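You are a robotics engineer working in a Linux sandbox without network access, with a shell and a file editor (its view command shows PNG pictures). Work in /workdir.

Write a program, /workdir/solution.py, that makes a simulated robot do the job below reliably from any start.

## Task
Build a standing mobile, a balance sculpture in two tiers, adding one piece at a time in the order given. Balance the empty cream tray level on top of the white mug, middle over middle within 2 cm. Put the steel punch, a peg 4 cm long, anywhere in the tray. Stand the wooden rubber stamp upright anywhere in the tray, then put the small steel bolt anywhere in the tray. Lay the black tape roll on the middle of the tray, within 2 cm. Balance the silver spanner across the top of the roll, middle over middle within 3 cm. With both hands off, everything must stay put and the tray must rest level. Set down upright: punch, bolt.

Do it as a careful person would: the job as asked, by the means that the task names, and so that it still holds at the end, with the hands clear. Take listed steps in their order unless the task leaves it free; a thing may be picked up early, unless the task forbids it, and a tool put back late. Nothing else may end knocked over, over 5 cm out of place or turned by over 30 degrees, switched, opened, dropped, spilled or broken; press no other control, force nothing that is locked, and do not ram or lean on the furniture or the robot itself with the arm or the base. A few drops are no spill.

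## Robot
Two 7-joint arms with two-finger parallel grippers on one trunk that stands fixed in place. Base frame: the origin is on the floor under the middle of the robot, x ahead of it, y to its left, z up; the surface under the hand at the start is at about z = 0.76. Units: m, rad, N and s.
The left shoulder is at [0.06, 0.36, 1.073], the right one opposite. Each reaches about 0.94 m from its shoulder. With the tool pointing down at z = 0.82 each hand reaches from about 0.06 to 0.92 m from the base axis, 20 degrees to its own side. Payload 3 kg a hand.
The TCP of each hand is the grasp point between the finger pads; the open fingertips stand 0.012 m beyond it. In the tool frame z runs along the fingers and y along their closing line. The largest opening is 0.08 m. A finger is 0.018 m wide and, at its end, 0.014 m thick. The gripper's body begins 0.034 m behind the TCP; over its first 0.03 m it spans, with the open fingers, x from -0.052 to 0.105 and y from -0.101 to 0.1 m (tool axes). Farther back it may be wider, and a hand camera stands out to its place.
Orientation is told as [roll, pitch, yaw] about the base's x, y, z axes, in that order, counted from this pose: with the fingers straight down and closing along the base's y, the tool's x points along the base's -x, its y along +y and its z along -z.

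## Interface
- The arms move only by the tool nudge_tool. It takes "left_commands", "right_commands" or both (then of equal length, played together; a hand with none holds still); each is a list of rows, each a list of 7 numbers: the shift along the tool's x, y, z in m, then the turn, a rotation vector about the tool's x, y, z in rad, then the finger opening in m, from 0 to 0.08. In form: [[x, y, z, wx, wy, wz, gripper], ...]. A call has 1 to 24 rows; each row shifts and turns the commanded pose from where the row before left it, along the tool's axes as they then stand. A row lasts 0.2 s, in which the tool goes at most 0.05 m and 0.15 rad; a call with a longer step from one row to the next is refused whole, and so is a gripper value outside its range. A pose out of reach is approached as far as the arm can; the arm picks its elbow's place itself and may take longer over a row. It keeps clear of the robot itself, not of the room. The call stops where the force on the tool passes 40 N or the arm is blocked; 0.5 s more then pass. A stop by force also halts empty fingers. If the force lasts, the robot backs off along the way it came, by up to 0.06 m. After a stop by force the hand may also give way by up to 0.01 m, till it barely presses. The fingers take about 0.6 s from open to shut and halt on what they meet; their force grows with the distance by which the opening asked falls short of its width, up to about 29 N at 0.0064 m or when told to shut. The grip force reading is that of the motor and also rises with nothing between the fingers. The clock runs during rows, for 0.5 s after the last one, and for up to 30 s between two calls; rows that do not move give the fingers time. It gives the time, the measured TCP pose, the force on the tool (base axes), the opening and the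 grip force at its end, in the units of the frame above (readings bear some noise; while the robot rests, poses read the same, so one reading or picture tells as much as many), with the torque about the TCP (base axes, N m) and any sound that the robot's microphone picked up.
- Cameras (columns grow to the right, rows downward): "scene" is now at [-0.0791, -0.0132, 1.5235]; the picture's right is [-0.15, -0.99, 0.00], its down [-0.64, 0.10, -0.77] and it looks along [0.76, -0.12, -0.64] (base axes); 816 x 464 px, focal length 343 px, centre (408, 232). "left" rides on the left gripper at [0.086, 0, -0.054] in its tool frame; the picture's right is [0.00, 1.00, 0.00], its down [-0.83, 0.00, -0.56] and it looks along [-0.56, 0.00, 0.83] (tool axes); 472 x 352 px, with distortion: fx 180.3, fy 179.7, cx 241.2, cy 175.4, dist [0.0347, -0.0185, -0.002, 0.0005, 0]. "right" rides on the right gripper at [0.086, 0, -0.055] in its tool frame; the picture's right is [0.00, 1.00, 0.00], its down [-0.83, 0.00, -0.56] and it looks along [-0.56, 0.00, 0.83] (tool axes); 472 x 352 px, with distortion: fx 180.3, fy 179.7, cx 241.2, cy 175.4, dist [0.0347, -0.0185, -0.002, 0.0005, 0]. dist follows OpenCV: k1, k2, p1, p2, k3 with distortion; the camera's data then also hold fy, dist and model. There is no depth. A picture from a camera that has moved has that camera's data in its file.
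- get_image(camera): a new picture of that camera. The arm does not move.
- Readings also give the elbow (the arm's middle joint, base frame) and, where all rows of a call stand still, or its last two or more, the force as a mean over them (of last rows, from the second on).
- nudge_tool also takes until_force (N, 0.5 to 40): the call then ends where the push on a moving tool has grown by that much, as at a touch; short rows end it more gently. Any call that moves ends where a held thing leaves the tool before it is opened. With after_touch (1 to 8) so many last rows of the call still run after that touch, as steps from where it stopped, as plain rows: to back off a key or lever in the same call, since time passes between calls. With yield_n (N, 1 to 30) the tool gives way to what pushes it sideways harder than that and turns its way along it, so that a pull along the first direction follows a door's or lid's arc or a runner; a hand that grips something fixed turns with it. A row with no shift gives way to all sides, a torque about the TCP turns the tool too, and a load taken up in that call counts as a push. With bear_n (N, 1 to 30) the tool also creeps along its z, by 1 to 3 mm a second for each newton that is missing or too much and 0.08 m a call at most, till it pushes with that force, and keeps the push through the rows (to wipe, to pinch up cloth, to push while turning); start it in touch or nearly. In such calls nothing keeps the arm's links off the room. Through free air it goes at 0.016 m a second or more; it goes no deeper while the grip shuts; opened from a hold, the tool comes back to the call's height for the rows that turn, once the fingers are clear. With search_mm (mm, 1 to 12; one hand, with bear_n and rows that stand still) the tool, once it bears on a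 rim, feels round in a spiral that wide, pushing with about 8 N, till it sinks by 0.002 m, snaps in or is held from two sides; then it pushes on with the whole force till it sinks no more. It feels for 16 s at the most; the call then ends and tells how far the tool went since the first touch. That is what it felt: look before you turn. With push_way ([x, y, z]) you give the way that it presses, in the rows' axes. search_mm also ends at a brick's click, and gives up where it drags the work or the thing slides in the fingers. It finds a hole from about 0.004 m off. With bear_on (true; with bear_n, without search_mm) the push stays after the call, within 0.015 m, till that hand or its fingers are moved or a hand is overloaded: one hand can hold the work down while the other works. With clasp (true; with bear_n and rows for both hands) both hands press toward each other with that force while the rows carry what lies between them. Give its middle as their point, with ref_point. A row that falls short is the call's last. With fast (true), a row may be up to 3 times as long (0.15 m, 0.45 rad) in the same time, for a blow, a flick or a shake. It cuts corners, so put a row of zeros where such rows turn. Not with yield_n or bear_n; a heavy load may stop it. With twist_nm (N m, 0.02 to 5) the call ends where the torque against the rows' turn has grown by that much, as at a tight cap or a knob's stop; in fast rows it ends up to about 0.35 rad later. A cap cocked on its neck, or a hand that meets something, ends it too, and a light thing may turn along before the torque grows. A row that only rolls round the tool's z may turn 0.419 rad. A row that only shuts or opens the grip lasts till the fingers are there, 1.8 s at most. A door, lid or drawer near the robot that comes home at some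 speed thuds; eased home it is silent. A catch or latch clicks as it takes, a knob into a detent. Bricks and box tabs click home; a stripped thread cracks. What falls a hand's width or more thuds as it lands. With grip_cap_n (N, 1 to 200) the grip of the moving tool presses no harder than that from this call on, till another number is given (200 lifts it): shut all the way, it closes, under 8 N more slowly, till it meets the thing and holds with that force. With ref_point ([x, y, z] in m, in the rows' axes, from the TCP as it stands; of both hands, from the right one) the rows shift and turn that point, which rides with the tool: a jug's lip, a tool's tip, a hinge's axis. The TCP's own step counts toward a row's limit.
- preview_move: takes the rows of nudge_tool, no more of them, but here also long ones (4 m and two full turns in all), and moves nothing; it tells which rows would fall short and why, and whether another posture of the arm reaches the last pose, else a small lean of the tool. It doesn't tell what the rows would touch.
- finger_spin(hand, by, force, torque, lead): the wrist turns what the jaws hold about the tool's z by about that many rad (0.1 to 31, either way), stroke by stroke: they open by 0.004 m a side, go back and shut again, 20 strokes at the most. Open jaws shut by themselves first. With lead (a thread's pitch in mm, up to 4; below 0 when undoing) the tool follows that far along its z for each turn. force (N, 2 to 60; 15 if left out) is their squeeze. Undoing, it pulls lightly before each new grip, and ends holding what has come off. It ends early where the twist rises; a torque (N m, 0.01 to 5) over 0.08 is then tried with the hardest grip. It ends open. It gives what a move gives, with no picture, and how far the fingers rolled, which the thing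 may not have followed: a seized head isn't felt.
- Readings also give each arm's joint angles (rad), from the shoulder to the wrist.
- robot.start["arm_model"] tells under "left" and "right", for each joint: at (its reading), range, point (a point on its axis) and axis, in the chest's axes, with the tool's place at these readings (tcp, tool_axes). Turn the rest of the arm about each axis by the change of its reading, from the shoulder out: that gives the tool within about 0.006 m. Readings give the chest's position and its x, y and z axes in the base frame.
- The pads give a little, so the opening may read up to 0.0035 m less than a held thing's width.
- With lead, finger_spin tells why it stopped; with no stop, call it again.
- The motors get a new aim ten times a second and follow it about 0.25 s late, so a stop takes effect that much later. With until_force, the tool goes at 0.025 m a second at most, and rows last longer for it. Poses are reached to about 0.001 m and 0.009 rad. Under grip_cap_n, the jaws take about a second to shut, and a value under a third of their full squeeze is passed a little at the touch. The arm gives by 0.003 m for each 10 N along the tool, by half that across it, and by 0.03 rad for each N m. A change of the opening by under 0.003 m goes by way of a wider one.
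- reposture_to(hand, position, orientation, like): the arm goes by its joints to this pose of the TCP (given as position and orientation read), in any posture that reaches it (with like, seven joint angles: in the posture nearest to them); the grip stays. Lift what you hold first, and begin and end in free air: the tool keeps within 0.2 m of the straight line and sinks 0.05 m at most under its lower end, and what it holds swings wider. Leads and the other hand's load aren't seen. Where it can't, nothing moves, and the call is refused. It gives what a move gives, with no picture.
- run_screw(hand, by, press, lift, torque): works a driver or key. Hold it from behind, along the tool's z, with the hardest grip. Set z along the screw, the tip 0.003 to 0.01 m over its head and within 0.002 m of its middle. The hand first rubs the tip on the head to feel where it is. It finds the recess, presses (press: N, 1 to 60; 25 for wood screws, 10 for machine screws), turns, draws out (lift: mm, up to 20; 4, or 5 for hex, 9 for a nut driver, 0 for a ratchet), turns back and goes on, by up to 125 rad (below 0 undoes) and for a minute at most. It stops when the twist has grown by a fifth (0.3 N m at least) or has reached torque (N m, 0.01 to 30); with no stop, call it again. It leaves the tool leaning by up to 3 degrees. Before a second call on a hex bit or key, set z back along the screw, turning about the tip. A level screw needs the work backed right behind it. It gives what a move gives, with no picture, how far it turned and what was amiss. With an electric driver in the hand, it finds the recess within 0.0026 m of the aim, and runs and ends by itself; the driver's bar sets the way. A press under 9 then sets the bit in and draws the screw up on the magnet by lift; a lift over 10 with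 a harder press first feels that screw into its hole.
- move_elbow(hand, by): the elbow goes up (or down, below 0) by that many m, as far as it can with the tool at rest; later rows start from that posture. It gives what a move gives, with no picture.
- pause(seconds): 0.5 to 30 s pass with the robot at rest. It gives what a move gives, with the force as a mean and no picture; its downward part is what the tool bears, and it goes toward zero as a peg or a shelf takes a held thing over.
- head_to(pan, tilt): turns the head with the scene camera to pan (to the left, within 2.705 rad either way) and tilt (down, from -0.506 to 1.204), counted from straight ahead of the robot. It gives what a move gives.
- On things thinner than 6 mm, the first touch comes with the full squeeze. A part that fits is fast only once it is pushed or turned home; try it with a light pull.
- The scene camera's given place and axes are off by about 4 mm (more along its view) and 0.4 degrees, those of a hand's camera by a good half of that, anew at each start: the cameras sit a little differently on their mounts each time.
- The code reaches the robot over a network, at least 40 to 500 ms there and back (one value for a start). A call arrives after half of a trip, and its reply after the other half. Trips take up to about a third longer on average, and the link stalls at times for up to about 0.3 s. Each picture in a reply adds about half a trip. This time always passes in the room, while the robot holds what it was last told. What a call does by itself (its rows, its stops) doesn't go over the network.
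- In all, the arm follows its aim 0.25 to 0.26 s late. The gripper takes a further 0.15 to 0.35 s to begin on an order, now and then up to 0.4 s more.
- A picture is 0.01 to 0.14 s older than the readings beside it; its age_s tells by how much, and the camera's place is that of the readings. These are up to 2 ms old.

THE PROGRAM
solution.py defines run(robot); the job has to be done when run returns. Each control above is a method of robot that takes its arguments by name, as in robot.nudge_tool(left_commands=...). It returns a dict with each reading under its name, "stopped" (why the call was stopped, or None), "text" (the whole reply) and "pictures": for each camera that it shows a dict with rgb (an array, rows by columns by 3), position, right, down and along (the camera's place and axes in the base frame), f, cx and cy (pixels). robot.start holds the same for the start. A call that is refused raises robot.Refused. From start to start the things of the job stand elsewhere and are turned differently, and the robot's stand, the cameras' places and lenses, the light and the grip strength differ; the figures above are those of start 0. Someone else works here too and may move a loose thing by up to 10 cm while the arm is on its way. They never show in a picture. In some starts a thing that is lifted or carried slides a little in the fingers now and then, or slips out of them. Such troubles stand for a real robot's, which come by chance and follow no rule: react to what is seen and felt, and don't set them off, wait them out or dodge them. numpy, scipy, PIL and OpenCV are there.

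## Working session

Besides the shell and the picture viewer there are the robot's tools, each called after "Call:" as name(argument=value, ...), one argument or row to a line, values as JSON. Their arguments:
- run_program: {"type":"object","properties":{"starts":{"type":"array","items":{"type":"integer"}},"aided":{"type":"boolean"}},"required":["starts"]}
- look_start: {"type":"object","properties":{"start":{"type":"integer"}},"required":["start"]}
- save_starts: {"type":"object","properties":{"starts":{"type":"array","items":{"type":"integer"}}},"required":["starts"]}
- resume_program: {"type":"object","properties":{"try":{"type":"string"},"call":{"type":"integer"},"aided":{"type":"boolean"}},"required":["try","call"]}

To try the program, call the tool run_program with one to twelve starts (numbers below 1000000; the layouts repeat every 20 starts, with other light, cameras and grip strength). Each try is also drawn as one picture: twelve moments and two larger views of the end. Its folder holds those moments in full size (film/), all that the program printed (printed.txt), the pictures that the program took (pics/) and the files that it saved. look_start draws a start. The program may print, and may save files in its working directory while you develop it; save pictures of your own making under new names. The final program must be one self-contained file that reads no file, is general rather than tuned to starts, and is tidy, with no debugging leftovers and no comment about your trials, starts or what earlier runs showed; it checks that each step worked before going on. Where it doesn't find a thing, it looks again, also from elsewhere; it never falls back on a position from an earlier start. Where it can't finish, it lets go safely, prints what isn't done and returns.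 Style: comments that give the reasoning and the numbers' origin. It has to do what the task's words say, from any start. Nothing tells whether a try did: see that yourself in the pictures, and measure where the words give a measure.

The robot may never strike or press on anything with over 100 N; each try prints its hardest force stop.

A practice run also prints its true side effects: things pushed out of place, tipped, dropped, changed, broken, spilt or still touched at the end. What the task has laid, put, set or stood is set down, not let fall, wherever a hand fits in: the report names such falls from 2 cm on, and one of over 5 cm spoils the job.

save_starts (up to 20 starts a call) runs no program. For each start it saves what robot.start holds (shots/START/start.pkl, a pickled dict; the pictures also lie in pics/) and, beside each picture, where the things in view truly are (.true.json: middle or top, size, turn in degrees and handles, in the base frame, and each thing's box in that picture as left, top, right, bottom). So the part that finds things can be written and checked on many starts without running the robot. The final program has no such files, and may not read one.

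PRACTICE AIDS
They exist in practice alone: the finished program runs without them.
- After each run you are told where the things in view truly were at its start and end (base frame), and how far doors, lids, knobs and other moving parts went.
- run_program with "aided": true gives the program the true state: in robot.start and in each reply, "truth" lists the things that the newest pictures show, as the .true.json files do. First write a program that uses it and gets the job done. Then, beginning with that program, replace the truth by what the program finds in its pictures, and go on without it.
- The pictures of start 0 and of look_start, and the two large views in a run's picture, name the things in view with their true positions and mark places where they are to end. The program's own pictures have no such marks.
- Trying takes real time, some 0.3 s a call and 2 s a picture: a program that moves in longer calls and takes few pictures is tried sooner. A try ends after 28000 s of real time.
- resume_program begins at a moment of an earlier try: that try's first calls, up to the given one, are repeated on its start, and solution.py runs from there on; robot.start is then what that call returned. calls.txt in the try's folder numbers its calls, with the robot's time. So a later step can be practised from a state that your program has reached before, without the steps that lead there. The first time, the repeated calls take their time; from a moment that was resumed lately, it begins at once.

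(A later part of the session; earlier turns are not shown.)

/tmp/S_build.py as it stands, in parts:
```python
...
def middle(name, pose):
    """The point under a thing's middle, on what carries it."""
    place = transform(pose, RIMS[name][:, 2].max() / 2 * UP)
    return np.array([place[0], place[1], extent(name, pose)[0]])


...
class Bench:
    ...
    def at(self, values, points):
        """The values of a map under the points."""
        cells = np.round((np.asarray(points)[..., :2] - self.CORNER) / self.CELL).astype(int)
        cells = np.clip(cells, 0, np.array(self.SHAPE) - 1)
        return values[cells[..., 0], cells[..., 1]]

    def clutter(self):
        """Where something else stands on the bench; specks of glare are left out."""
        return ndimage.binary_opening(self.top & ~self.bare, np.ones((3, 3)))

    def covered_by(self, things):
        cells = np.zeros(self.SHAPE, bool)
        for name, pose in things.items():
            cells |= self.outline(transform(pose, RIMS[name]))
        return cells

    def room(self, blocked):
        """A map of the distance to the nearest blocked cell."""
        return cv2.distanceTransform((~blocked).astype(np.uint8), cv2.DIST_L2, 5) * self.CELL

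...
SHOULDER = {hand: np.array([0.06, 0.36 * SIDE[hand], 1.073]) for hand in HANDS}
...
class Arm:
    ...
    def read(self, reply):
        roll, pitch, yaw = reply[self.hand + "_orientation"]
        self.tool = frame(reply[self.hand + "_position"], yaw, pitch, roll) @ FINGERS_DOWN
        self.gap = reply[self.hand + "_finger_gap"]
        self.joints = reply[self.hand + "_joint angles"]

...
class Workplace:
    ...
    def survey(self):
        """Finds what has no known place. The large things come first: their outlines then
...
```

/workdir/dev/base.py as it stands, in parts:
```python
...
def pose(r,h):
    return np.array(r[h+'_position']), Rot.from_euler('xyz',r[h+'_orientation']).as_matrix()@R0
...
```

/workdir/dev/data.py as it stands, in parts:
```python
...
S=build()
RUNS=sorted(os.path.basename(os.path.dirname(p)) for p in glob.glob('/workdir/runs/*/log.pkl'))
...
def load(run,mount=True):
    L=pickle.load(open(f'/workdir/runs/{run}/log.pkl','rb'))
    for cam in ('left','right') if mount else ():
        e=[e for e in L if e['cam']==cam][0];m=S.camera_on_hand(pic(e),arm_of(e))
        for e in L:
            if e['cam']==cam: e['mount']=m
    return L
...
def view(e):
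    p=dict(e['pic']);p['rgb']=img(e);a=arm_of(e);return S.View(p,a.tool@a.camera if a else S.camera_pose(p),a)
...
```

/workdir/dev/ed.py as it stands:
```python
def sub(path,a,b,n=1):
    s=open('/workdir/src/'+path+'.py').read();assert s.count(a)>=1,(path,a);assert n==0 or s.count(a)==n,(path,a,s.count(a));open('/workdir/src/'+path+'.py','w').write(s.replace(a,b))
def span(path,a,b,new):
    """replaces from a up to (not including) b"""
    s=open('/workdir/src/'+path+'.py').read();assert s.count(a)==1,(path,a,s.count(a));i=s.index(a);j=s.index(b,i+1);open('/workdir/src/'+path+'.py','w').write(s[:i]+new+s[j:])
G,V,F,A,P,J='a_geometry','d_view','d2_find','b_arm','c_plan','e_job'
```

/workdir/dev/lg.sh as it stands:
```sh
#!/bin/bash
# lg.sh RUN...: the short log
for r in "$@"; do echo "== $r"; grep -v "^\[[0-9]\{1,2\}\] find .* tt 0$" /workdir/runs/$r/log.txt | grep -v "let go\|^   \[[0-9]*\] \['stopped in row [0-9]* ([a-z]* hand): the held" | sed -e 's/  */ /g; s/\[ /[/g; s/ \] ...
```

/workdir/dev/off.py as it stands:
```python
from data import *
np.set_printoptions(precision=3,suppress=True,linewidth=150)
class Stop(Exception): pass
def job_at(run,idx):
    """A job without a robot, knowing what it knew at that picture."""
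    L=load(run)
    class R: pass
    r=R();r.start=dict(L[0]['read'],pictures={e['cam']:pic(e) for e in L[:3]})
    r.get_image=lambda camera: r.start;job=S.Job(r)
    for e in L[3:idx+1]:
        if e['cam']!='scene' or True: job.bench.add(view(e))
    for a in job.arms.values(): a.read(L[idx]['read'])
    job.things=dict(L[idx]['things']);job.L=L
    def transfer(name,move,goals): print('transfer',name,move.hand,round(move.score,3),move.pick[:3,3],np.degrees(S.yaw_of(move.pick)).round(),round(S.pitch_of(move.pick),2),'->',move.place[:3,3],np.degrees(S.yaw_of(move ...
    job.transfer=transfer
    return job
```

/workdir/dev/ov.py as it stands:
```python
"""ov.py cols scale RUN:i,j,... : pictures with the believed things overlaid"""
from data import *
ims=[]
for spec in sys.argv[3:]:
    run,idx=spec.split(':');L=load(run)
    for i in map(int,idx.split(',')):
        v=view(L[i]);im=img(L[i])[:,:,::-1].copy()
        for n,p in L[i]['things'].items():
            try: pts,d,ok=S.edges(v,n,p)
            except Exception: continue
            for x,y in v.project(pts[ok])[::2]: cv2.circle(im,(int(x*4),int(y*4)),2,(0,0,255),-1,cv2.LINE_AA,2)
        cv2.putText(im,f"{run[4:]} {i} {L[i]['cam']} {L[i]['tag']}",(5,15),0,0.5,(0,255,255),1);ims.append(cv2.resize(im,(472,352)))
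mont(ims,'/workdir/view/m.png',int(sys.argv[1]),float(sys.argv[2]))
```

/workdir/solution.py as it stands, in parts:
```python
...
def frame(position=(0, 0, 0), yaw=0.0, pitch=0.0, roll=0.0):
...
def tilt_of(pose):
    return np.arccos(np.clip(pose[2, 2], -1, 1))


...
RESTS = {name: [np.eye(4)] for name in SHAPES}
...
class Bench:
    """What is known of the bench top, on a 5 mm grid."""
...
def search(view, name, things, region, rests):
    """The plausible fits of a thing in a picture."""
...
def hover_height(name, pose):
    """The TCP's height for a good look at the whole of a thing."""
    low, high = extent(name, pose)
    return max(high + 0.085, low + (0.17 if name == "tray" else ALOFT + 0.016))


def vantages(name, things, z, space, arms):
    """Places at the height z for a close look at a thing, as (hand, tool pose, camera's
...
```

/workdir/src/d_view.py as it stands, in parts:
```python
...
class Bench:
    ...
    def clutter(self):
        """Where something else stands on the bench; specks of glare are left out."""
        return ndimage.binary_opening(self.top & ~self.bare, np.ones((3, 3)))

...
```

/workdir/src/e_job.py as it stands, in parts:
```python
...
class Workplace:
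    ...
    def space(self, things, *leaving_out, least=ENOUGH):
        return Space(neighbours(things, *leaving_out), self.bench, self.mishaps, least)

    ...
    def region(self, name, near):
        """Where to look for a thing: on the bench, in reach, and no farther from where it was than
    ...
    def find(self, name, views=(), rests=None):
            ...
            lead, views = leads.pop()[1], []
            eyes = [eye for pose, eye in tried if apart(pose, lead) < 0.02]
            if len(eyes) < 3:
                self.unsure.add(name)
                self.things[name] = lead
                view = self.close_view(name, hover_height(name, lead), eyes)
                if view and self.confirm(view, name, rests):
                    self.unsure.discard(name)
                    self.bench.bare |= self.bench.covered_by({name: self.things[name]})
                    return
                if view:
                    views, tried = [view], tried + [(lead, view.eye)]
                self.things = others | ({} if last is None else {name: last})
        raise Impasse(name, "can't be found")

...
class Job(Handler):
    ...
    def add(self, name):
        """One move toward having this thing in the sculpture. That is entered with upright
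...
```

View /workdir/view/m.png

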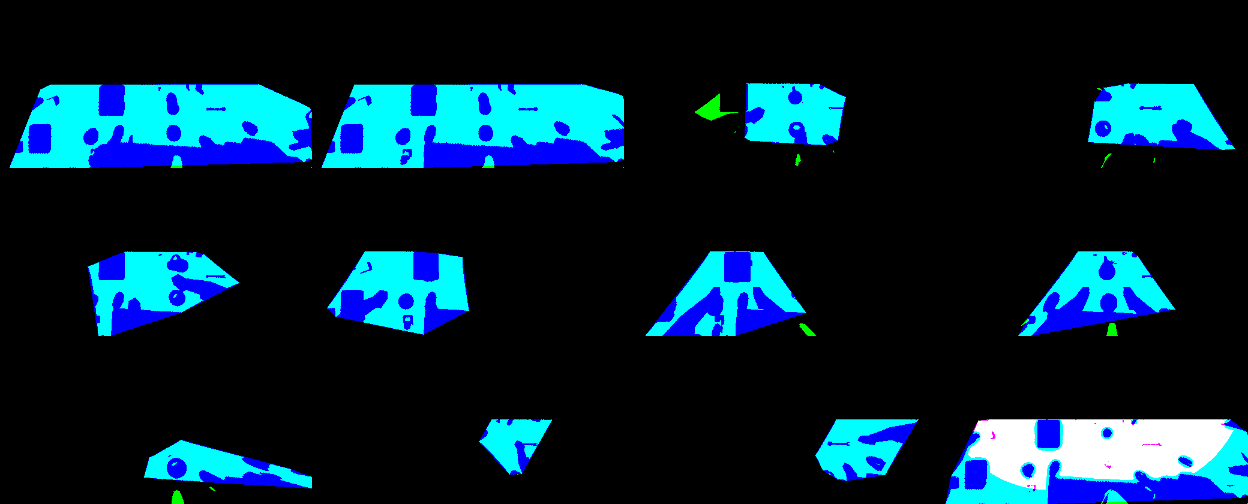

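```bash
cd /workdir/dev; export OMP_NUM_THREADS=1; cat > t_a.py <<'E'
from off import *
job=job_at('033_start64',13);L=job.L
job.bench=S.Bench()
for i in range(3,14): job.bench.add(view(L[i]))
job.things={k:v for k,v in L[14]['things'].items() if k!='punch'}
p=np.array([0.408,0.255,0.76])
reg=job.region('punch',None)
print(reg[138:146,306:316].astype(int))
for i in (4,5,6,7,8):
    print(i,[(np.round(f.pose[:3,3],3),round(float(f.score),2)) for f in S.search(view(L[i]),'punch',job.things,reg,S.RESTS['punch'][:1])])
job.things['punch']=S.frame(p)
print(len(S.vantages('punch',job.things,S.hover_height('punch',job.things['punch']),job.space(job.things),job.arms)))
print({k:(np.round(v[:3,3],3),round(np.degrees(S.tilt_of(v)))) for k,v in job.things.items()})
E
python t_a.py; cat ../runs/033_start64/log.txt | tail; sed -n 24,34p ../runs/033_start64/calls.txt; diff <(sed -n '/def find/,/def survey/p' ../runs/033_start64/solution.py) <(sed -n '/def find/,/def survey/p' /tmp/src_backup_8/e_job.py)
```

```text
[[0 0 0 0 0 0 0 0 0 0]
 [1 1 1 1 1 1 1 1 1 1]
 [1 1 1 1 1 1 1 1 1 1]
 [1 1 1 1 1 1 1 1 1 1]
 [1 1 1 1 1 1 1 1 1 1]
 [1 1 1 1 1 1 1 1 1 1]
 [1 1 1 1 1 1 1 1 1 1]
 [1 1 1 1 1 1 1 1 1 1]]
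4 []
5 [(array([0.41 , 0.254, 0.76 ]), 0.59)]
6 [(array([0.409, 0.257, 0.76 ]), 0.64)]
7 [(array([0.411, 0.255, 0.76 ]), 0.53)]
8 [(array([ 0.928, -0.473,  0.76 ]), 0.42)]
87
{'tray': (array([ 0.511, -0.358,  0.76 ]), 0), 'mug': (array([0.506, 0.124, 0.76 ]), 0), 'roll': (array([0.742, 0.138, 0.76 ]), 0), 'stamp': (array([0.411, 0.346, 0.76 ]), 0), 'spanner': (array([0.596, 0.49 , 0.76 ]), 0), 'punch': (array([0.408, 0.255, 0.76 ]), 0)}
[15] find tray pics 9-9 at [ 0.511 -0.358  0.76 ] tilt 0 | err [1. 0. 0.] true tilt 0
[17] find mug pics 10-10 at [0.506 0.124 0.76 ] tilt 0 | err [-0.  0.  0.] true tilt 0
[19] find roll pics 11-11 at [0.742 0.138 0.76 ] tilt 0 | err [1. 1. 0.] true tilt 0
[23] find stamp pics 12-12 at [0.411 0.346 0.76 ] tilt 0 | err [0. 1. 0.] true tilt 0
[25] find spanner pics 13-13 at [0.596 0.49  0.76 ] tilt 0 | err [1. 2. 0.] true tilt 1
Stuck: the punch can't be found.
ROUND 0 left ['tray', 'punch', 'stamp', 'bolt', 'roll', 'spanner']
LEFT ['tray', 'punch', 'stamp', 'bolt', 'roll', 'spanner'] cpu 71
24 83.6 s nudge_tool
25 83.7 s get_image
26 95.4 s nudge_tool
27 99.8 s nudge_tool
28 99.8 s get_image
29 105.1 s nudge_tool
30 105.2 s get_image
31 109.3 s nudge_tool
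32 109.3 s get_image
33 114.9 s nudge_tool
34 115.0 s get_image
10,12c10,12
<             for fit in fits:        # views that agree on a place add their weight to it
<                 support = sum(merit(other) for other in fits if apart(other.pose, fit.pose) < 0.025)
<                 leads.append((0.5 + support + merit(fit), fit.pose))
---
>             # Views that agree on a place add their weight to it.
>             leads += [(0.5 + sum(merit(other) for other in fits if apart(other.pose, fit.pose) < 0.025) + merit(fit), fit.pose)
>                       for fit in fits]
```

```bash
cd /workdir/dev; export OMP_NUM_THREADS=1; cat > t_a.py <<'E'
from off import *
job=job_at('033_start64',3);L=job.L
job.bench=S.Bench();job.bench.add(view(L[3]));job.things={}
k=[3]
def look(cam):
    k[0]+=1;e=L[k[0]];print('look',cam,k[0],e['cam'],e['tag'],np.round(job.things['punch'][:3,3],3) if 'punch' in job.things else '')
    if k[0]>14: raise SystemExit
    if e['cam']!='scene': job.arms[e['cam']].read(e['read'])
    v=view(e);job.bench.add(v);return v
job.look=look;job.travel=lambda hand,aim: job.arms[hand];job.park=lambda hand: None
sv=S.vantages
def vant(*a):
    r=sv(*a);print('vantages',a[0],np.round(a[1][a[0]][:3,3],3),a[2],len(r));return r
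S.vantages=vant
job.survey()
E
python t_a.py
```

```text
look scene 4 scene head_view survey 
look left 5 left wide_view survey 
look left 6 left wide_view survey 
look right 7 right wide_view survey 
look right 8 right wide_view survey 
vantages tray [ 0.512 -0.358  0.76 ] 0.93 60
look right 9 right close_view:tray find 
vantages mug [0.506 0.124 0.76 ] 0.94 107
look left 10 right close_view:mug find 
vantages roll [0.741 0.136 0.76 ] 0.893 57
look left 11 right close_view:roll find 
vantages stamp [0.411 0.346 0.76 ] 0.9149999999999999 48
look left 12 left close_view:stamp find 
vantages spanner [0.598 0.488 0.76 ] 0.881 55
look left 13 left close_view:spanner find 
vantages punch [ 0.928 -0.473  0.76 ] 0.8845 9
look right 14 right close_view:punch find [ 0.928 -0.473  0.76 ]
look right 15 right wide_view looks_around 
```

```bash
cd /workdir/dev; export OMP_NUM_THREADS=1; cat >> t_a.py <<'E'
E
sed -i 's/^job.survey()/try: job.survey()\nexcept SystemExit: pass\nfrom scipy import ndimage\nb=job.bench;sl=np.s_[134:146,300:322];print(b.top[sl]*1+b.bare[sl]*1+b.clutter()[sl]*7);print(np.round(ndimage.uniform_filter(b.clutter().astype(float),15)[138:146,308:314],2))/' t_a.py; python t_a.py | tail -21
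```

```text
look right 15 right wide_view looks_around 
[[0 0 0 0 0 0 0 0 0 0 0 0 0 0 0 0 0 0 0 0 0 0]
 [0 0 0 0 0 0 0 0 0 0 0 0 0 0 0 0 0 0 0 0 0 0]
 [8 8 8 8 8 8 8 8 8 8 8 8 8 8 8 8 8 8 8 8 8 8]
 [8 8 8 8 8 8 8 8 8 8 8 8 8 8 8 8 8 8 8 8 8 8]
 [8 8 8 8 8 8 8 8 8 8 8 8 8 8 8 8 8 8 8 8 8 8]
 [2 2 2 2 2 2 2 2 2 2 2 2 2 2 2 2 2 2 2 2 2 2]
 [2 2 2 2 2 2 2 2 2 2 2 1 1 2 2 2 2 2 2 2 2 2]
 [2 2 2 2 2 2 2 2 2 2 2 1 1 2 2 2 2 2 2 2 2 2]
 [2 2 2 2 2 2 2 2 2 2 2 1 1 2 2 2 2 2 2 2 2 2]
 [2 2 2 2 2 2 2 2 2 2 2 1 1 2 2 2 2 2 2 2 2 2]
 [2 2 2 2 2 2 2 2 2 2 2 2 2 2 2 2 2 2 2 2 2 2]
 [2 2 2 2 2 2 2 2 2 2 2 2 2 2 2 2 2 2 2 2 2 2]]
[[0.2  0.2  0.2  0.2  0.2  0.2 ]
 [0.2  0.2  0.2  0.2  0.2  0.2 ]
 [0.2  0.2  0.2  0.2  0.2  0.2 ]
 [0.2  0.2  0.2  0.2  0.2  0.2 ]
 [0.2  0.2  0.2  0.2  0.2  0.2 ]
 [0.2  0.2  0.2  0.2  0.2  0.2 ]
 [0.13 0.13 0.13 0.13 0.13 0.13]
 [0.07 0.07 0.07 0.07 0.07 0.07]]
```

```bash
cd /workdir/dev; export OMP_NUM_THREADS=1; python - <<'E'
from ed import *
sub(J,'''self.bench.bare |= self.bench.covered_by({name: self.things[name]})''','''self.bench.bare |= self.bench.top & self.bench.covered_by({name: self.things[name]})''')
sub(V,'''        """Where something else stands on the bench; specks of glare are left out."""
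        return ndimage.binary_opening(self.top & ~self.bare, np.ones((3, 3)))''','''        """Where something else stands on the bench. Specks of glare are left out, and so are the
        outer 20 mm, within which the cameras disagree on where the bench ends."""
        return ndimage.binary_opening((self.room(~self.top) > 0.02) & ~self.bare, np.ones((3, 3)))''')
E
cat > t_a.py <<'E'
from off import *
from scipy import ndimage
import json
out=[]
for run in RUNS:
    try: L=load(run)
    except Exception as e: continue
    iv=[i for i,e in enumerate(L[:14]) if e['tag'] in('head_view survey','wide_view survey')]
    if len(iv)<3 or iv[0]!=4: continue
    b=S.Bench()
    for i in [3]+iv: b.add(view(L[i]))
    # the things as first known in full
    k=next((i for i,e in enumerate(L) if len(e['things'])==7 and not e['tag'].startswith('close')),None)
    if k is None: continue
    T=L[k]['things'];row={}
    for n in S.LOOKS:
        p=S.middle(n,T[n]);crow=ndimage.uniform_filter(b.clutter().astype(float),15)
        near=np.linalg.norm((S.Bench.GRID-p)[...,:2],axis=2)<0.012
        reach=min(np.linalg.norm((p-S.SHOULDER[h])[:2]) for h in S.HANDS)
        row[n]=(crow[near].max() if n in S.PEGS else 0,b.at(b.room(~b.top),p),reach)
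        for e in L[9:k]:
            if e['tag'].startswith('close_view:'+n): b.add(view(e))
        b.bare|=b.top&b.covered_by({n:T[n]})
    out.append((run,row))
print(len(out))
for n in S.LOOKS:
    a=np.array([r[n] for _,r in out]);print(n,'crowding',np.sort(a[:,0])[-4:],'edge',np.sort(a[:,1])[:4],'reach',np.sort(a[:,2])[-3:],out[np.argmax(a[:,0])][0],out[np.argmin(a[:,1])][0])
E
time python t_a.py
```

```text
85
tray crowding [0. 0. 0. 0.] edge [0.075 0.085 0.085 0.085] reach [0.587 0.607 0.607] 015_start41 027_start141
mug crowding [0. 0. 0. 0.] edge [0.035 0.04  0.045 0.05 ] reach [0.684 0.684 0.684] 015_start41 031_start159
roll crowding [0. 0. 0. 0.] edge [0.205 0.219 0.22  0.222] reach [0.839 0.864 0.864] 015_start41 027_start147
stamp crowding [0. 0. 0. 0.] edge [0.025 0.025 0.025 0.025] reach [0.635 0.658 0.66 ] 015_start41 015_start51
spanner crowding [0. 0. 0. 0.] edge [0.02  0.03  0.04  0.045] reach [0.714 0.714 0.714] 015_start41 031_start157
punch crowding [0.   0.   0.   0.04] edge [0.02 0.02 0.02 0.02] reach [0.639 0.709 0.709] 021_start115 016_start46
bolt crowding [0. 0. 0. 0.] edge [0.005 0.01  0.01  0.015] reach [0.713 0.713 0.713] 033_start61 015_start51
real	2m32.356s
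user	2m15.191s
sys	0m5.289s
```

```bash
cd /workdir/dev; for r in 61 63; do W=170 ./lg.sh 033_start$r | sed -n '/INJECT/,$p' | grep -v "hand at\|heard" | cut -c1-170; done
```

```text
INJECT spanner 0.103 from the mug z 0.925
! the spanner slipped out of the hand.
STATE tray[-1 0 95]/0 spanner[9 113 78]/70
[235] find tray pics 75-75 at [0.637 -0.114 0.855] tilt 0 | err [0 0 0] tt 0
[237] find roll pics 76-76 at [0.639 -0.114 0.859] tilt 0 | err [-1 0 0] tt 0
[239] find stamp pics 77-77 at [0.716 -0.134 0.859] tilt 0 | err [-1 0 0] tt 0
[259] find spanner pics 78-85 at [0.744 -0.179 0.757] tilt 104 | err [97 -178 -4] tt 70
[263] find punch pics 86-87 at [0.561 -0.091 0.859] tilt 0 | err [0 1 0] tt 0
[269] find bolt pics 88-90 at [0.596 -0.043 0.859] tilt 0 | err [1 0 0] tt 0
Stuck: the spanner can't be moved from where it is.
[269] take roll right 0.021 pick [0.606 -0.148 0.893] yaw 135 -> [0.596 0.136 0.794] yaw 135
[291] set_down roll pics 96-96 at [0.629 0.174 0.76] tilt 0 | err [-1 4 -4] tt 4
[291] take bolt right 0.019 pick [0.596 -0.043 0.88] yaw 75 -> [0.57 -0.31 0.781] yaw 60
[312] set_down bolt pics 102-102 at [0.571 -0.309 0.76] tilt 0 | err [1 1 0] tt 0
[312] take stamp right 0.029 pick [0.716 -0.134 0.914] yaw -16 -> [0.72 -0.37 0.815] yaw 15
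[332] set_down stamp pics 108-108 at [0.72 -0.371 0.76] tilt 0 | err [3 1 0] tt 0 unsure {'spanner'}
[336] find spanner pics 109-110 at [0.658 -0.032 0.856] tilt 178 | err [13 -131 99] tt 179
[336] take spanner left 0.007 pick [0.687 -0.038 0.873] yaw -11 -> [0.809 0.351 0.773] yaw 90 pitch 0.03
! the spanner isn't where it was.
[345] find spanner pics 112-113 at [0.647 -0.026 0.856] tilt 90 | err [2 -125 106] tt 179
[345] topple spanner
[345] take punch right 0.023 pick [0.561 -0.091 0.887] yaw -15 -> [0.6 -0.43 0.788] yaw 15
[366] set_down punch pics 119-119 at [0.6 -0.43 0.76] tilt 0 | err [1 0 0] tt 0
[366] topple spanner
[366] take tray right 0.020 pick [0.613 -0.203 0.874] yaw 165 -> [0.69 -0.577 0.779] yaw -0
[386] set_down tray pics 125-125 at [0.691 -0.667 0.76] tilt 0 | err [1 2 0] tt 0
[400] find spanner pics 131-131 at [0.645 0.098 0.76] tilt 180 | err [0 -1 0] tt 179
[404] take tray right 0.034 pick [0.691 -0.574 0.779] yaw 0 -> [0.638 -0.021 0.874] yaw -0
[429] set_down tray pics 139-139 at [0.637 -0.112 0.855] tilt 0 | err [0 2 0] tt 0
[429] take punch right 0.026 pick [0.6 -0.43 0.788] yaw -0 -> [0.717 -0.113 0.887] yaw -0
[451] set_down punch pics 146-146 at [0.717 -0.113 0.859] tilt 0 | err [1 0 0] tt 0
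[451] take stamp right 0.034 pick [0.72 -0.371 0.815] yaw 14 -> [0.555 -0.111 0.914] yaw -0
[474] set_down stamp pics 153-153 at [0.555 -0.111 0.859] tilt 0 | err [2 1 0] tt 0
[474] take bolt right 0.023 pick [0.571 -0.309 0.781] yaw 90 -> [0.697 -0.168 0.88] yaw 75
[497] set_down bolt pics 160-160 at [0.698 -0.168 0.859] tilt 0 | err [1 0 0] tt 0
[497] take roll left 0.021 pick [0.595 0.208 0.794] yaw 45 -> [0.661 -0.071 0.893] yaw -30
! the roll isn't where it was.
[507] find roll pics 163-163 at [0.631 0.172 0.76] tilt 0 | err [1 2 -4] tt 4
[507] take roll left 0.020 pick [0.655 0.213 0.794] yaw -30 -> [0.661 -0.071 0.893] yaw -30
[524] set_down roll pics 169-169 at [0.639 -0.113 0.859] tilt 0 | err [0 -1 0] tt 0
[524] take spanner left 0.033 pick [0.645 0.098 0.773] yaw -82 -> [0.631 0.111 0.773] yaw -0
[546] set_down spanner pics 175-175 at [0.63 0.11 0.76] tilt 180 | err [1 0 0] tt 179
[546] turn_over left 0.017 [0.553 0.111 0.773]
[546] take spanner left 0.017 pick [0.553 0.111 0.773] yaw 180 -> [0.716 0.11 0.773] yaw 180
[566] find spanner pics 179-179 at [0.632 0.112 0.76] tilt 0 | err [-1 1 0] tt 1
[566] take spanner right 0.015 pick [0.632 0.112 0.773] yaw -0 -> [0.639 -0.113 0.917] yaw 90
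[592] set_down spanner pics 186-186 at [0.639 -0.113 0.904] tilt 0 | err [-2 1 -1] tt 1
[597] find punch pics 187-188 at [0.715 -0.113 0.859] tilt 0 | err [-1 0 0] tt 0
ROUND 0 left []
[601] take spanner right 0.028 pick [0.639 -0.113 0.917] yaw 90 -> [0.66 -0.34 0.773] yaw -0
[621] set_down spanner pics 195-195 at [0.657 -0.341 0.76] tilt 0 | err [0 1 0] tt 1
[621] take spanner right 0.015 pick [0.657 -0.341 0.773] yaw -0 -> [0.639 -0.113 0.917] yaw 90
INJECT spanner 0.110 from the mug z 0.925
! the spanner slipped out of the hand.
STATE tray[-1 0 95]/0 spanner[92 -131 0]/1
[640] find tray pics 202-202 at [0.637 -0.112 0.855] tilt 0 | err [0 2 0] tt 0
[642] find roll pics 203-203 at [0.639 -0.112 0.859] tilt 0 | err [0 0 0] tt 0
[644] find stamp pics 204-204 at [0.555 -0.111 0.859] tilt 0 | err [1 1 0] tt 0
[651] find spanner pics 205-207 at [0.729 -0.244 0.76] tilt 0 | err [-1 1 0] tt 1
[656] find punch pics 208-209 at [0.715 -0.113 0.859] tilt 0 | err [-1 0 0] tt 0
[660] find bolt pics 210-211 at [0.698 -0.168 0.859] tilt 0 | err [0 0 0] tt 0
Stuck: the spanner can't be moved from where it is.
[660] take roll left 0.021 pick [0.663 -0.07 0.893] yaw -30 -> [0.654 0.211 0.794] yaw -30
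[685] set_down roll pics 217-217 at [0.633 0.17 0.76] tilt 0 | err [1 0 0] tt 0
[685] take bolt right 0.016 pick [0.698 -0.168 0.88] yaw 75 -> [0.75 -0.37 0.781] yaw 15
[707] set_down bolt pics 223-223 at [0.75 -0.37 0.76] tilt 0 | err [1 1 0] tt 0
[707] take stamp right 0.028 pick [0.555 -0.111 0.914] yaw -2 -> [0.6 -0.4 0.815] yaw 15
[728] set_down stamp pics 229-229 at [0.601 -0.399 0.76] tilt 0 | err [1 1 0] tt 0
[728] take punch left 0.015 pick [0.715 -0.113 0.887] yaw -0 pitch -0.30 -> [0.81 0.2 0.788] yaw -30 pitch -0.30
[749] set_down punch pics 235-235 at [0.81 0.2 0.76] tilt 0 | err [0 -1 0] tt 0
[749] take tray right 0.022 pick [0.636 -0.205 0.874] yaw -0 -> [0.69 -0.733 0.779] yaw 0
[771] set_down tray pics 241-241 at [0.69 -0.64 0.76] tilt 0 | err [1 1 0] tt 0
[771] take spanner right 0.016 pick [0.729 -0.244 0.773] yaw 10 -> [0.78 -0.46 0.773] yaw -0
[790] set_down spanner pics 247-247 at [0.78 -0.46 0.76] tilt 0 | err [2 1 0] tt 1
[792] take tray right 0.034 pick [0.69 -0.547 0.779] yaw -0 -> [0.558 -0.067 0.874] yaw 60
[815] set_down tray pics 255-255 at [0.638 -0.112 0.855] tilt 0 | err [-1 2 0] tt 0
[815] take punch left 0.022 pick [0.81 0.2 0.788] yaw -135 -> [0.678 -0.043 0.887] yaw -120
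[840] set_down punch pics 262-262 at [0.678 -0.043 0.859] tilt 0 | err [0 -1 0] tt 0
[840] take stamp right 0.035 pick [0.601 -0.399 0.815] yaw 16 -> [0.597 -0.183 0.914] yaw 60
[862] set_down stamp pics 269-269 at [0.596 -0.183 0.859] tilt 0 | err [0 2 0] tt 0
[862] take bolt right 0.023 pick [0.75 -0.37 0.781] yaw 135 -> [0.62 -0.032 0.88] yaw 135
[885] set_down bolt pics 276-276 at [0.619 -0.032 0.859] tilt 0 | err [-1 0 0] tt 0
[885] take roll right 0.027 pick [0.599 0.136 0.794] yaw -45 -> [0.686 -0.112 0.893] yaw 90
[908] set_down roll pics 282-282 at [0.638 -0.111 0.859] tilt 0 | err [-1 0 0] tt 0
[908] take spanner right 0.015 pick [0.78 -0.46 0.773] yaw 1 -> [0.638 -0.111 0.917] yaw -30
[930] set_down spanner pics 289-289 at [0.637 -0.11 0.904] tilt 0 | err [1 1 -1] tt 1
ROUND 1 left []
[932] take spanner left 0.028 pick [0.637 -0.11 0.917] yaw -29 -> [0.72 0.14 0.773] yaw -45
[953] set_down spanner pics 296-296 at [0.719 0.142 0.76] tilt 0 | err [0 0 0] tt 1
[953] take spanner left 0.015 pick [0.719 0.142 0.773] yaw -44 -> [0.638 -0.111 0.917] yaw -30
INJECT spanner 0.060 from the mug z 0.925
! the spanner slipped out of the hand.
STATE tray[1 0 95]/0 bolt[-18 80 100]/8 spanner[32 65 109]/173
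[972] find tray pics 303-303 at [0.639 -0.112 0.855] tilt 0 | err [0 2 0] tt 0
[974] find roll pics 304-304 at [0.639 -0.111 0.859] tilt 0 | err [0 0 0] tt 0
[976] find stamp pics 305-305 at [0.597 -0.183 0.859] tilt 0 | err [1 2 0] tt 0
[987] find spanner pics 306-309 at [0.673 -0.052 0.853] tilt 169 | err [3 -3 -2] tt 173
[995] find punch pics 310-313 at [0.679 -0.04 0.859] tilt 0 | err [-1 0 0] tt 0
[1003] find bolt pics 314-317 at [0.63 -0.037 0.859] tilt 96 | err [10 -3 -8] tt 8
Stuck: the spanner can't be moved from where it is.
[1003] take roll right 0.022 pick [0.687 -0.111 0.893] yaw 90 -> [0.642 -0.476 0.794] yaw 15
[1024] set_down roll pics 323-323 at [0.633 -0.43 0.76] tilt 0 | err [1 1 0] tt 0
[1024] take spanner left 0.010 pick [0.648 -0.037 0.884] yaw -30 -> [0.699 0.162 0.773] yaw -45 pitch -0.19
! the spanner isn't where it was.
[1036] find spanner pics 326-327 at [0.672 -0.051 0.853] tilt 180 | err [2 -2 -16] tt 173
[1036] take bolt left 0.001 pick [0.622 -0.031 0.874] yaw 144 pitch 0.25 -> [0.69 0.13 0.775] yaw -90 pitch 0.25
! the bolt isn't where it was.
Stuck: the bolt can't be found.
ROUND 2 left ['bolt', 'roll', 'spanner']
LEFT ['bolt', 'roll', 'spanner'] cpu 1109
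INJECT spanner 0.033 from the mug z 0.925
! the spanner slipped out of the hand.
STATE tray[1 -1 95]/0 spanner[12 29 146]/1
[235] find tray pics 79-79 at [0.492 -0.14 0.855] tilt 0 | err [0 0 0] tt 0
[237] find roll pics 80-80 at [0.491 -0.141 0.859] tilt 0 | err [0 0 0] tt 0
[239] find stamp pics 81-81 at [0.562 -0.178 0.859] tilt 0 | err [0 1 0] tt 0
[243] find spanner pics 82-83 at [0.504 -0.109 0.904] tilt 0 | err [1 1 -2] tt 1
[248] find punch pics 84-85 at [0.423 -0.099 0.859] tilt 0 | err [1 1 0] tt 0
[253] find bolt pics 86-87 at [0.469 -0.062 0.859] tilt 0 | err [0 1 0] tt 0
[253] take spanner right 0.031 pick [0.504 -0.109 0.917] yaw 62 -> [0.491 -0.141 0.917] yaw 60
[280] set_down spanner pics 94-94 at [0.49 -0.141 0.904] tilt 0 | err [0 0 -1] tt 2
ROUND 0 left []
[282] take spanner left 0.028 pick [0.49 -0.141 0.917] yaw -120 -> [0.6 0.08 0.773] yaw -45
[307] set_down spanner pics 101-101 at [0.599 0.081 0.76] tilt 0 | err [0 1 0] tt 1
[307] take spanner right 0.015 pick [0.599 0.081 0.773] yaw 136 -> [0.491 -0.141 0.917] yaw 60
INJECT spanner 0.124 from the mug z 0.925
! the spanner slipped out of the hand.
STATE tray[1 -1 95]/0 spanner[87 98 68]/67
[330] find tray pics 108-108 at [0.492 -0.14 0.855] tilt 0 | err [0 0 0] tt 0
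[332] find roll pics 109-109 at [0.491 -0.141 0.859] tilt 0 | err [0 0 0] tt 0
[334] find stamp pics 110-110 at [0.56 -0.178 0.859] tilt 0 | err [-2 1 0] tt 0
[357] find spanner pics 111-117 at [0.387 -0.075 0.758] tilt 97 | err [-191 -34 5] tt 67
[361] find punch pics 118-119 at [0.422 -0.099 0.859] tilt 0 | err [-1 1 0] tt 0
[365] find bolt pics 120-121 at [0.469 -0.063 0.859] tilt 0 | err [0 0 0] tt 0
Stuck: the spanner can't be moved from where it is.
[365] take roll right 0.018 pick [0.449 -0.165 0.893] yaw 120 -> [0.554 0.152 0.794] yaw 75
[390] set_down roll pics 127-127 at [0.599 0.139 0.76] tilt 0 | err [0 0 0] tt 0
[390] take spanner right -0.005 pick [0.383 -0.112 0.907] yaw 11 pitch 0.85 -> [0.597 -0.516 0.775] yaw 109 pitch -0.53
! there is less room round the spanner than it seemed.
[392] take bolt right 0.018 pick [0.469 -0.063 0.88] yaw 60 -> [0.69 -0.01 0.781] yaw 90
[417] set_down bolt pics 134-134 at [0.689 -0.008 0.76] tilt 0 | err [0 1 0] tt 0
[417] take spanner right -0.003 pick [0.381 -0.105 0.893] yaw -169 pitch -0.55 -> [0.591 -0.511 0.775] yaw -71 pitch 0.85
! the spanner isn't where it was.
[440] find spanner pics 136-142 at [0.424 -0.208 0.874] tilt 180 | err [-154 -167 47] tt 66
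[440] take spanner right 0.019 pick [0.424 -0.208 0.887] yaw -39 -> [0.6 -0.401 0.773] yaw 45
! the spanner isn't where it was.
[474] find spanner pics 144-153 at [0.578 -0.043 0.758] tilt 96 | err [0 -2 -2] tt 66
[474] take spanner right -0.014 pick [0.586 -0.087 0.886] yaw 23 pitch 0.85 -> [0.681 -0.29 0.775] yaw -172 pitch -0.53
! the right hand was stopped in row 3 (right hand): the force on the tool changed by as much as was asked; the commanded pose now lies on the row's line, as far along as 
[490] put_down spanner
Stuck: the spanner has no place to be put down.
ROUND 1 left ['tray', 'punch', 'stamp', 'bolt', 'roll', 'spanner']
LEFT ['tray', 'punch', 'stamp', 'bolt', 'roll', 'spanner'] cpu 1058
```

```bash
cd /workdir/dev; for r in 60 62 65; do W=150 ./lg.sh 033_start$r | sed -n '/INJECT/,$p' | grep -i "spanner\|ROUND\|^!\|Stuck" | grep -v "set_down spanner.*tt 1$\|slipped out" | awk '!(/take spanner/ && /0.917\]/)' | cut -c1-135 | head -48; echo; done
```

```text
INJECT spanner 0.052 from the mug z 0.925
STATE tray[0 0 95]/0 spanner[-14 85 122]/7
[244] find spanner pics 75-78 at [0.637 0.074 0.874] tilt 10 | err [4 -1 6] tt 7
[253] take spanner left 0.008 pick [0.646 0.085 0.896] yaw -128 -> [0.71 0.24 0.773] yaw -45 pitch 0.17
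! the spanner isn't where it was.
[263] find spanner pics 85-86 at [0.628 0.058 0.873] tilt 180 | err [-5 -17 -9] tt 7
[263] take spanner left -0.003 pick [0.646 0.082 0.889] yaw -126 pitch -0.55 -> [0.668 0.281 0.776] yaw -45 pitch -0.55
! the spanner isn't where it was.
[275] find spanner pics 89-90 at [0.627 0.078 0.862] tilt 8 | err [-6 3 -9] tt 7
Stuck: the spanner can't be moved from where it is.
[298] take spanner left 0.008 pick [0.605 0.059 0.88] yaw 41 -> [0.601 0.26 0.773] yaw -0 pitch 0.14
! the spanner isn't where it was.
[315] find spanner pics 98-103 at [0.646 -0.189 0.755] tilt 121 | err [13 -264 -64] tt 7
! the bolt isn't where it was.
[422] take spanner right 0.020 pick [0.665 -0.145 0.876] yaw -82 pitch 0.85 -> [0.608 -0.501 0.773] yaw -24 pitch -0.16
! the spanner isn't where it was.
[438] find spanner pics 134-139 at [0.632 0.12 0.76] tilt 0 | err [1 0 0] tt 1
[438] take spanner left 0.007 pick [0.654 0.141 0.776] yaw 45 pitch 0.45 -> [0.63 0.29 0.776] yaw 90 pitch 0.45
[509] find spanner pics 159-159 at [0.629 0.26 0.76] tilt 0 | err [1 0 0] tt 1
[535] find spanner pics 165-165 at [0.628 0.258 0.76] tilt 0 | err [0 -2 0] tt 1
[559] find spanner pics 173-173 at [0.629 0.258 0.76] tilt 0 | err [1 -2 0] tt 1
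! the left hand fell short of its aim.
ROUND 0 left []
INJECT spanner 0.077 from the mug z 0.925
STATE tray[-2 2 95]/0 spanner[-15 153 0]/179
[847] find spanner pics 252-253 at [0.679 -0.055 0.873] tilt 158 | err [47 -198 143] tt 179
[855] take spanner right 0.007 pick [0.66 -0.035 0.923] yaw 132 -> [0.578 -0.257 0.774] yaw 134 pitch 0.38
! the spanner isn't where it was.
[872] find spanner pics 259-264 at [0.604 0.135 0.754] tilt 74 | err [-28 -8 66] tt 179
[872] take spanner left -0.002 pick [0.622 0.1 0.899] yaw -117 pitch -0.55 -> [0.664 0.286 0.775] yaw 111 pitch 0.74
! the spanner isn't where it was.
[879] find spanner pics 266-266 at [0.633 0.135 0.754] tilt 180 | err [1 -8 -6] tt 179
Stuck: the spanner can't be moved from where it is.
[1003] take spanner right 0.017 pick [0.633 0.135 0.77] yaw -32 pitch -0.55 -> [0.509 0.261 0.776] yaw 90 pitch -0.55
! the spanner isn't where it was.
[1009] find spanner pics 298-298 at [0.637 0.141 0.754] tilt 180 | err [5 -2 -6] tt 179
[1009] take spanner left 0.017 pick [0.637 0.141 0.767] yaw 149 -> [0.631 0.441 0.773] yaw -180
! the left hand was stopped in row 5 (left hand): the force on the tool changed by as much as was asked; the commanded pose now lies on
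[1022] find spanner pics 301-301 at [0.63 0.141 0.754] tilt 180 | err [-2 -2 -6] tt 179
[1022] take spanner right 0.013 pick [0.63 0.141 0.769] yaw -31 pitch -0.30 -> [0.509 0.29 0.775] yaw 90 pitch -0.30
[1050] set_down spanner pics 307-307 at [0.509 0.283 0.76] tilt 180 | err [-1 1 0] tt 179 unsure {'spanner'}
[1052] find spanner pics 308-308 at [0.509 0.284 0.76] tilt 180 | err [-1 2 0] tt 179
[1214] set_down spanner pics 351-351 at [0.647 -0.011 0.904] tilt 180 | err [0 0 -1] tt 179
ROUND 1 left []
[1241] set_down spanner pics 358-358 at [0.75 0.231 0.76] tilt 180 | err [-1 0 0] tt 179
INJECT spanner 0.018 from the mug z 0.925
STATE tray[0 1 95]/0 spanner[13 16 145]/180
[1273] find spanner pics 368-369 at [0.647 -0.063 0.878] tilt 159 | err [-13 -69 4] tt 180

INJECT spanner 0.080 from the mug z 0.925
STATE tray[-2 1 95]/0 spanner[18 178 0]/179
[239] find spanner pics 77-79 at [0.616 0.174 0.76] tilt 180 | err [1 -1 0] tt 179
[248] take spanner left 0.022 pick [0.616 0.174 0.776] yaw -86 pitch -0.55 -> [0.691 0.26 0.776] yaw -45 pitch -0.55
[273] set_down spanner pics 89-89 at [0.692 0.258 0.76] tilt 180 | err [1 -2 0] tt 179
[273] take spanner left 0.018 pick [0.639 0.313 0.773] yaw -46 -> [0.753 0.197 0.773] yaw -46
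[294] find spanner pics 93-93 at [0.699 0.255 0.76] tilt 0 | err [1 0 0] tt 1
ROUND 0 left []
INJECT spanner 0.109 from the mug z 0.923
STATE tray[-2 1 95]/0 spanner[-39 -107 78]/67
[376] find spanner pics 117-118 at [0.475 0.094 0.755] tilt 61 | err [-83 204 -11] tt 67
[384] take spanner left 0.003 pick [0.507 0.07 0.9] yaw -21 pitch -0.30 -> [0.54 0.399 0.775] yaw 99 pitch 0.77
! the spanner isn't where it was.
[410] find spanner pics 124-132 at [0.559 -0.109 0.759] tilt 113 | err [1 1 -2] tt 67
[410] take spanner right 0.012 pick [0.562 -0.081 0.907] yaw 76 pitch -0.30 -> [0.622 -0.331 0.775] yaw -48 pitch 0.84
[435] set_down spanner pics 138-138 at [0.57 -0.281 0.76] tilt 0 | err [-1 0 0] tt 1 unsure {'spanner'}
[437] find spanner pics 139-139 at [0.571 -0.281 0.76] tilt 0 | err [0 0 0] tt 1
ROUND 1 left []
INJECT spanner 0.060 from the mug z 0.925
STATE tray[-2 1 95]/0 spanner[-26 -133 67]/54
[518] find spanner pics 165-166 at [0.445 0.111 0.758] tilt 133 | err [-126 247 -10] tt 54
[526] take spanner right -0.006 pick [0.485 0.079 0.871] yaw 153 pitch 0.85 -> [0.651 -0.33 0.772] yaw 143 pitch 0.04
! the spanner isn't where it was.
[543] find spanner pics 172-177 at [0.65 -0.058 0.861] tilt 157 | err [79 78 67] tt 54
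[543] take spanner right 0.000 pick [0.662 -0.066 0.9] yaw -32 pitch 0.45 -> [0.607 -0.289 0.772] yaw -44 pitch 0.05
! the spanner isn't where it was.
[563] find spanner pics 179-185 at [0.644 0.061 0.842] tilt 34 | err [73 197 63] tt 54
[563] take spanner left 0.003 pick [0.644 0.061 0.901] yaw 57 pitch 0.65 -> [0.686 0.23 0.772] yaw 1 pitch 0.05
! the spanner isn't where it was.
[578] find spanner pics 187-192 at [0.576 -0.061 0.855] tilt 33 | err [5 75 73] tt 54
[578] take spanner right 0.008 pick [0.57 -0.037 0.924] yaw 102 -> [0.632 -0.25 0.775] yaw -1 pitch 0.58
! the spanner isn't where it was.
[587] find spanner pics 194-195 at [0.636 0.027 0.878] tilt 20 | err [65 163 80] tt 54
[587] take spanner left 0.011 pick [0.608 0.021 0.927] yaw 12 -> [0.697 0.253 0.774] yaw -45 pitch -0.34
! the spanner isn't where it was.
[602] find spanner pics 197-201 at [0.572 -0.136 0.762] tilt 127 | err [1 0 1] tt 54
[602] take spanner right -0.006 pick [0.589 -0.091 0.895] yaw -107 pitch 0.85 -> [0.655 -0.336 0.773] yaw 137 pitch -0.07
! there is less room round the spanner than it seemed.
[605] take spanner right 0.007 pick [0.59 -0.09 0.897] yaw 72 -> [0.569 -0.395 0.775] yaw -88 pitch 0.86
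[634] set_down spanner pics 208-208 at [0.568 -0.311 0.76] tilt 0 | err [0 -1 0] tt 1 unsure {'spanner'}
[637] find spanner pics 209-209 at [0.569 -0.311 0.76] tilt 0 | err [1 -1 0] tt 1
[664] set_down spanner pics 216-216 at [0.595 0.001 0.904] tilt 0 | err [1 3 -1] tt 2
ROUND 2 left []
[715] find spanner pics 230-230 at [0.601 -0.25 0.76] tilt 0 | err [1 0 0] tt 1
[732] find spanner pics 235-235 at [0.601 -0.249 0.76] tilt 0 | err [1 -1 0] tt 1
INJECT spanner 0.035 from the mug z 0.925
STATE tray[-2 1 95]/0 spanner[-14 -32 145]/0
[763] find spanner pics 245-246 at [0.582 -0.039 0.902] tilt 2 | err [-1 -4 -1] tt 0

INJECT spanner 0.017 from the mug z 0.925
STATE tray[0 1 95]/0 spanner[2 18 146]/1
[193] find spanner pics 60-61 at [0.583 0.034 0.904] tilt 0 | err [-1 0 -2] tt 1
ROUND 0 left []
INJECT spanner 0.055 from the mug z 0.925
STATE tray[0 1 95]/0 spanner[38 131 67]/53
[298] find spanner pics 89-96 at [0.446 0.047 0.762] tilt 180 | err [-174 -100 -65] tt 53
Stuck: the spanner can't be moved from where it is.
! something near the stamp isn't where it was.
[393] find spanner pics 115-122 at [0.447 0.041 0.762] tilt 180 | err [-173 -106 -65] tt 53
! the left hand was stopped in row 6 (left hand): the force on the tool changed by as much as was asked; the commanded pose now lies on
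[479] take spanner right 0.006 pick [0.448 0.071 0.778] yaw 89 pitch 0.65 -> [0.63 -0.461 0.776] yaw -0 pitch 0.65
! the spanner isn't where it was.
[485] find spanner pics 145-145 at [0.442 0.043 0.762] tilt 90 | err [-160 -148 13] tt 1
[485] topple spanner
[495] find spanner pics 147-147 at [0.43 0.042 0.762] tilt 180 | err [-172 -149 2] tt 1
[495] take spanner right 0.013 pick [0.43 0.042 0.775] yaw 88 -> [0.6 -0.461 0.773] yaw -0
! the spanner isn't where it was.
[501] find spanner pics 149-149 at [0.44 0.031 0.762] tilt 90 | err [-162 -160 12] tt 1
[501] topple spanner
! the spanner isn't where it was.
[507] find spanner pics 151-151 at [0.429 0.031 0.762] tilt 180 | err [-173 -160 2] tt 1
[507] take spanner right 0.014 pick [0.429 0.031 0.777] yaw 91 pitch 0.25 -> [0.6 -0.491 0.775] yaw -0 pitch 0.25
! the spanner isn't where it was.
[517] find spanner pics 154-154 at [0.44 0.024 0.762] tilt 90 | err [-162 -167 12] tt 1
[517] topple spanner
! the spanner isn't where it was.
[523] find spanner pics 156-156 at [0.429 0.028 0.762] tilt 180 | err [-173 -163 2] tt 1
[523] take spanner right 0.014 pick [0.429 0.028 0.777] yaw 91 pitch 0.25 -> [0.6 -0.491 0.775] yaw -0 pitch 0.25
! the spanner isn't where it was.
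[532] find spanner pics 159-159 at [0.44 0.03 0.762] tilt 90 | err [-162 -161 12] tt 1
[532] topple spanner
! the spanner isn't where it was.
[538] find spanner pics 161-161 at [0.429 0.033 0.762] tilt 180 | err [-173 -158 2] tt 1
[538] take spanner right 0.013 pick [0.429 0.033 0.777] yaw 90 pitch 0.25 -> [0.6 -0.491 0.775] yaw -0 pitch 0.25
! the spanner isn't where it was.
[544] find spanner pics 163-163 at [0.44 0.023 0.762] tilt 90 | err [-162 -168 12] tt 1
[544] topple spanner
! the spanner isn't where it was.
[551] find spanner pics 165-165 at [0.429 0.028 0.762] tilt 180 | err [-173 -163 2] tt 1
[551] take spanner right 0.014 pick [0.429 0.028 0.777] yaw 90 pitch 0.25 -> [0.6 -0.491 0.775] yaw -0 pitch 0.25
! the spanner isn't where it was.
[557] find spanner pics 167-167 at [0.44 0.027 0.762] tilt 90 | err [-162 -164 12] tt 1
[557] topple spanner
! the spanner isn't where it was.
[564] find spanner pics 169-169 at [0.428 0.03 0.762] tilt 180 | err [-174 -161 2] tt 1
[564] take spanner right 0.015 pick [0.428 0.03 0.777] yaw 90 pitch 0.25 -> [0.6 -0.491 0.775] yaw -0 pitch 0.25
! the spanner isn't where it was.
```

```bash
cd /workdir/dev; export OMP_NUM_THREADS=1; python ov.py 4 0.85 033_start61:78,79,80,81,84,85 033_start63:111,112,113,114,116,117
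```

```text
(no output)
```

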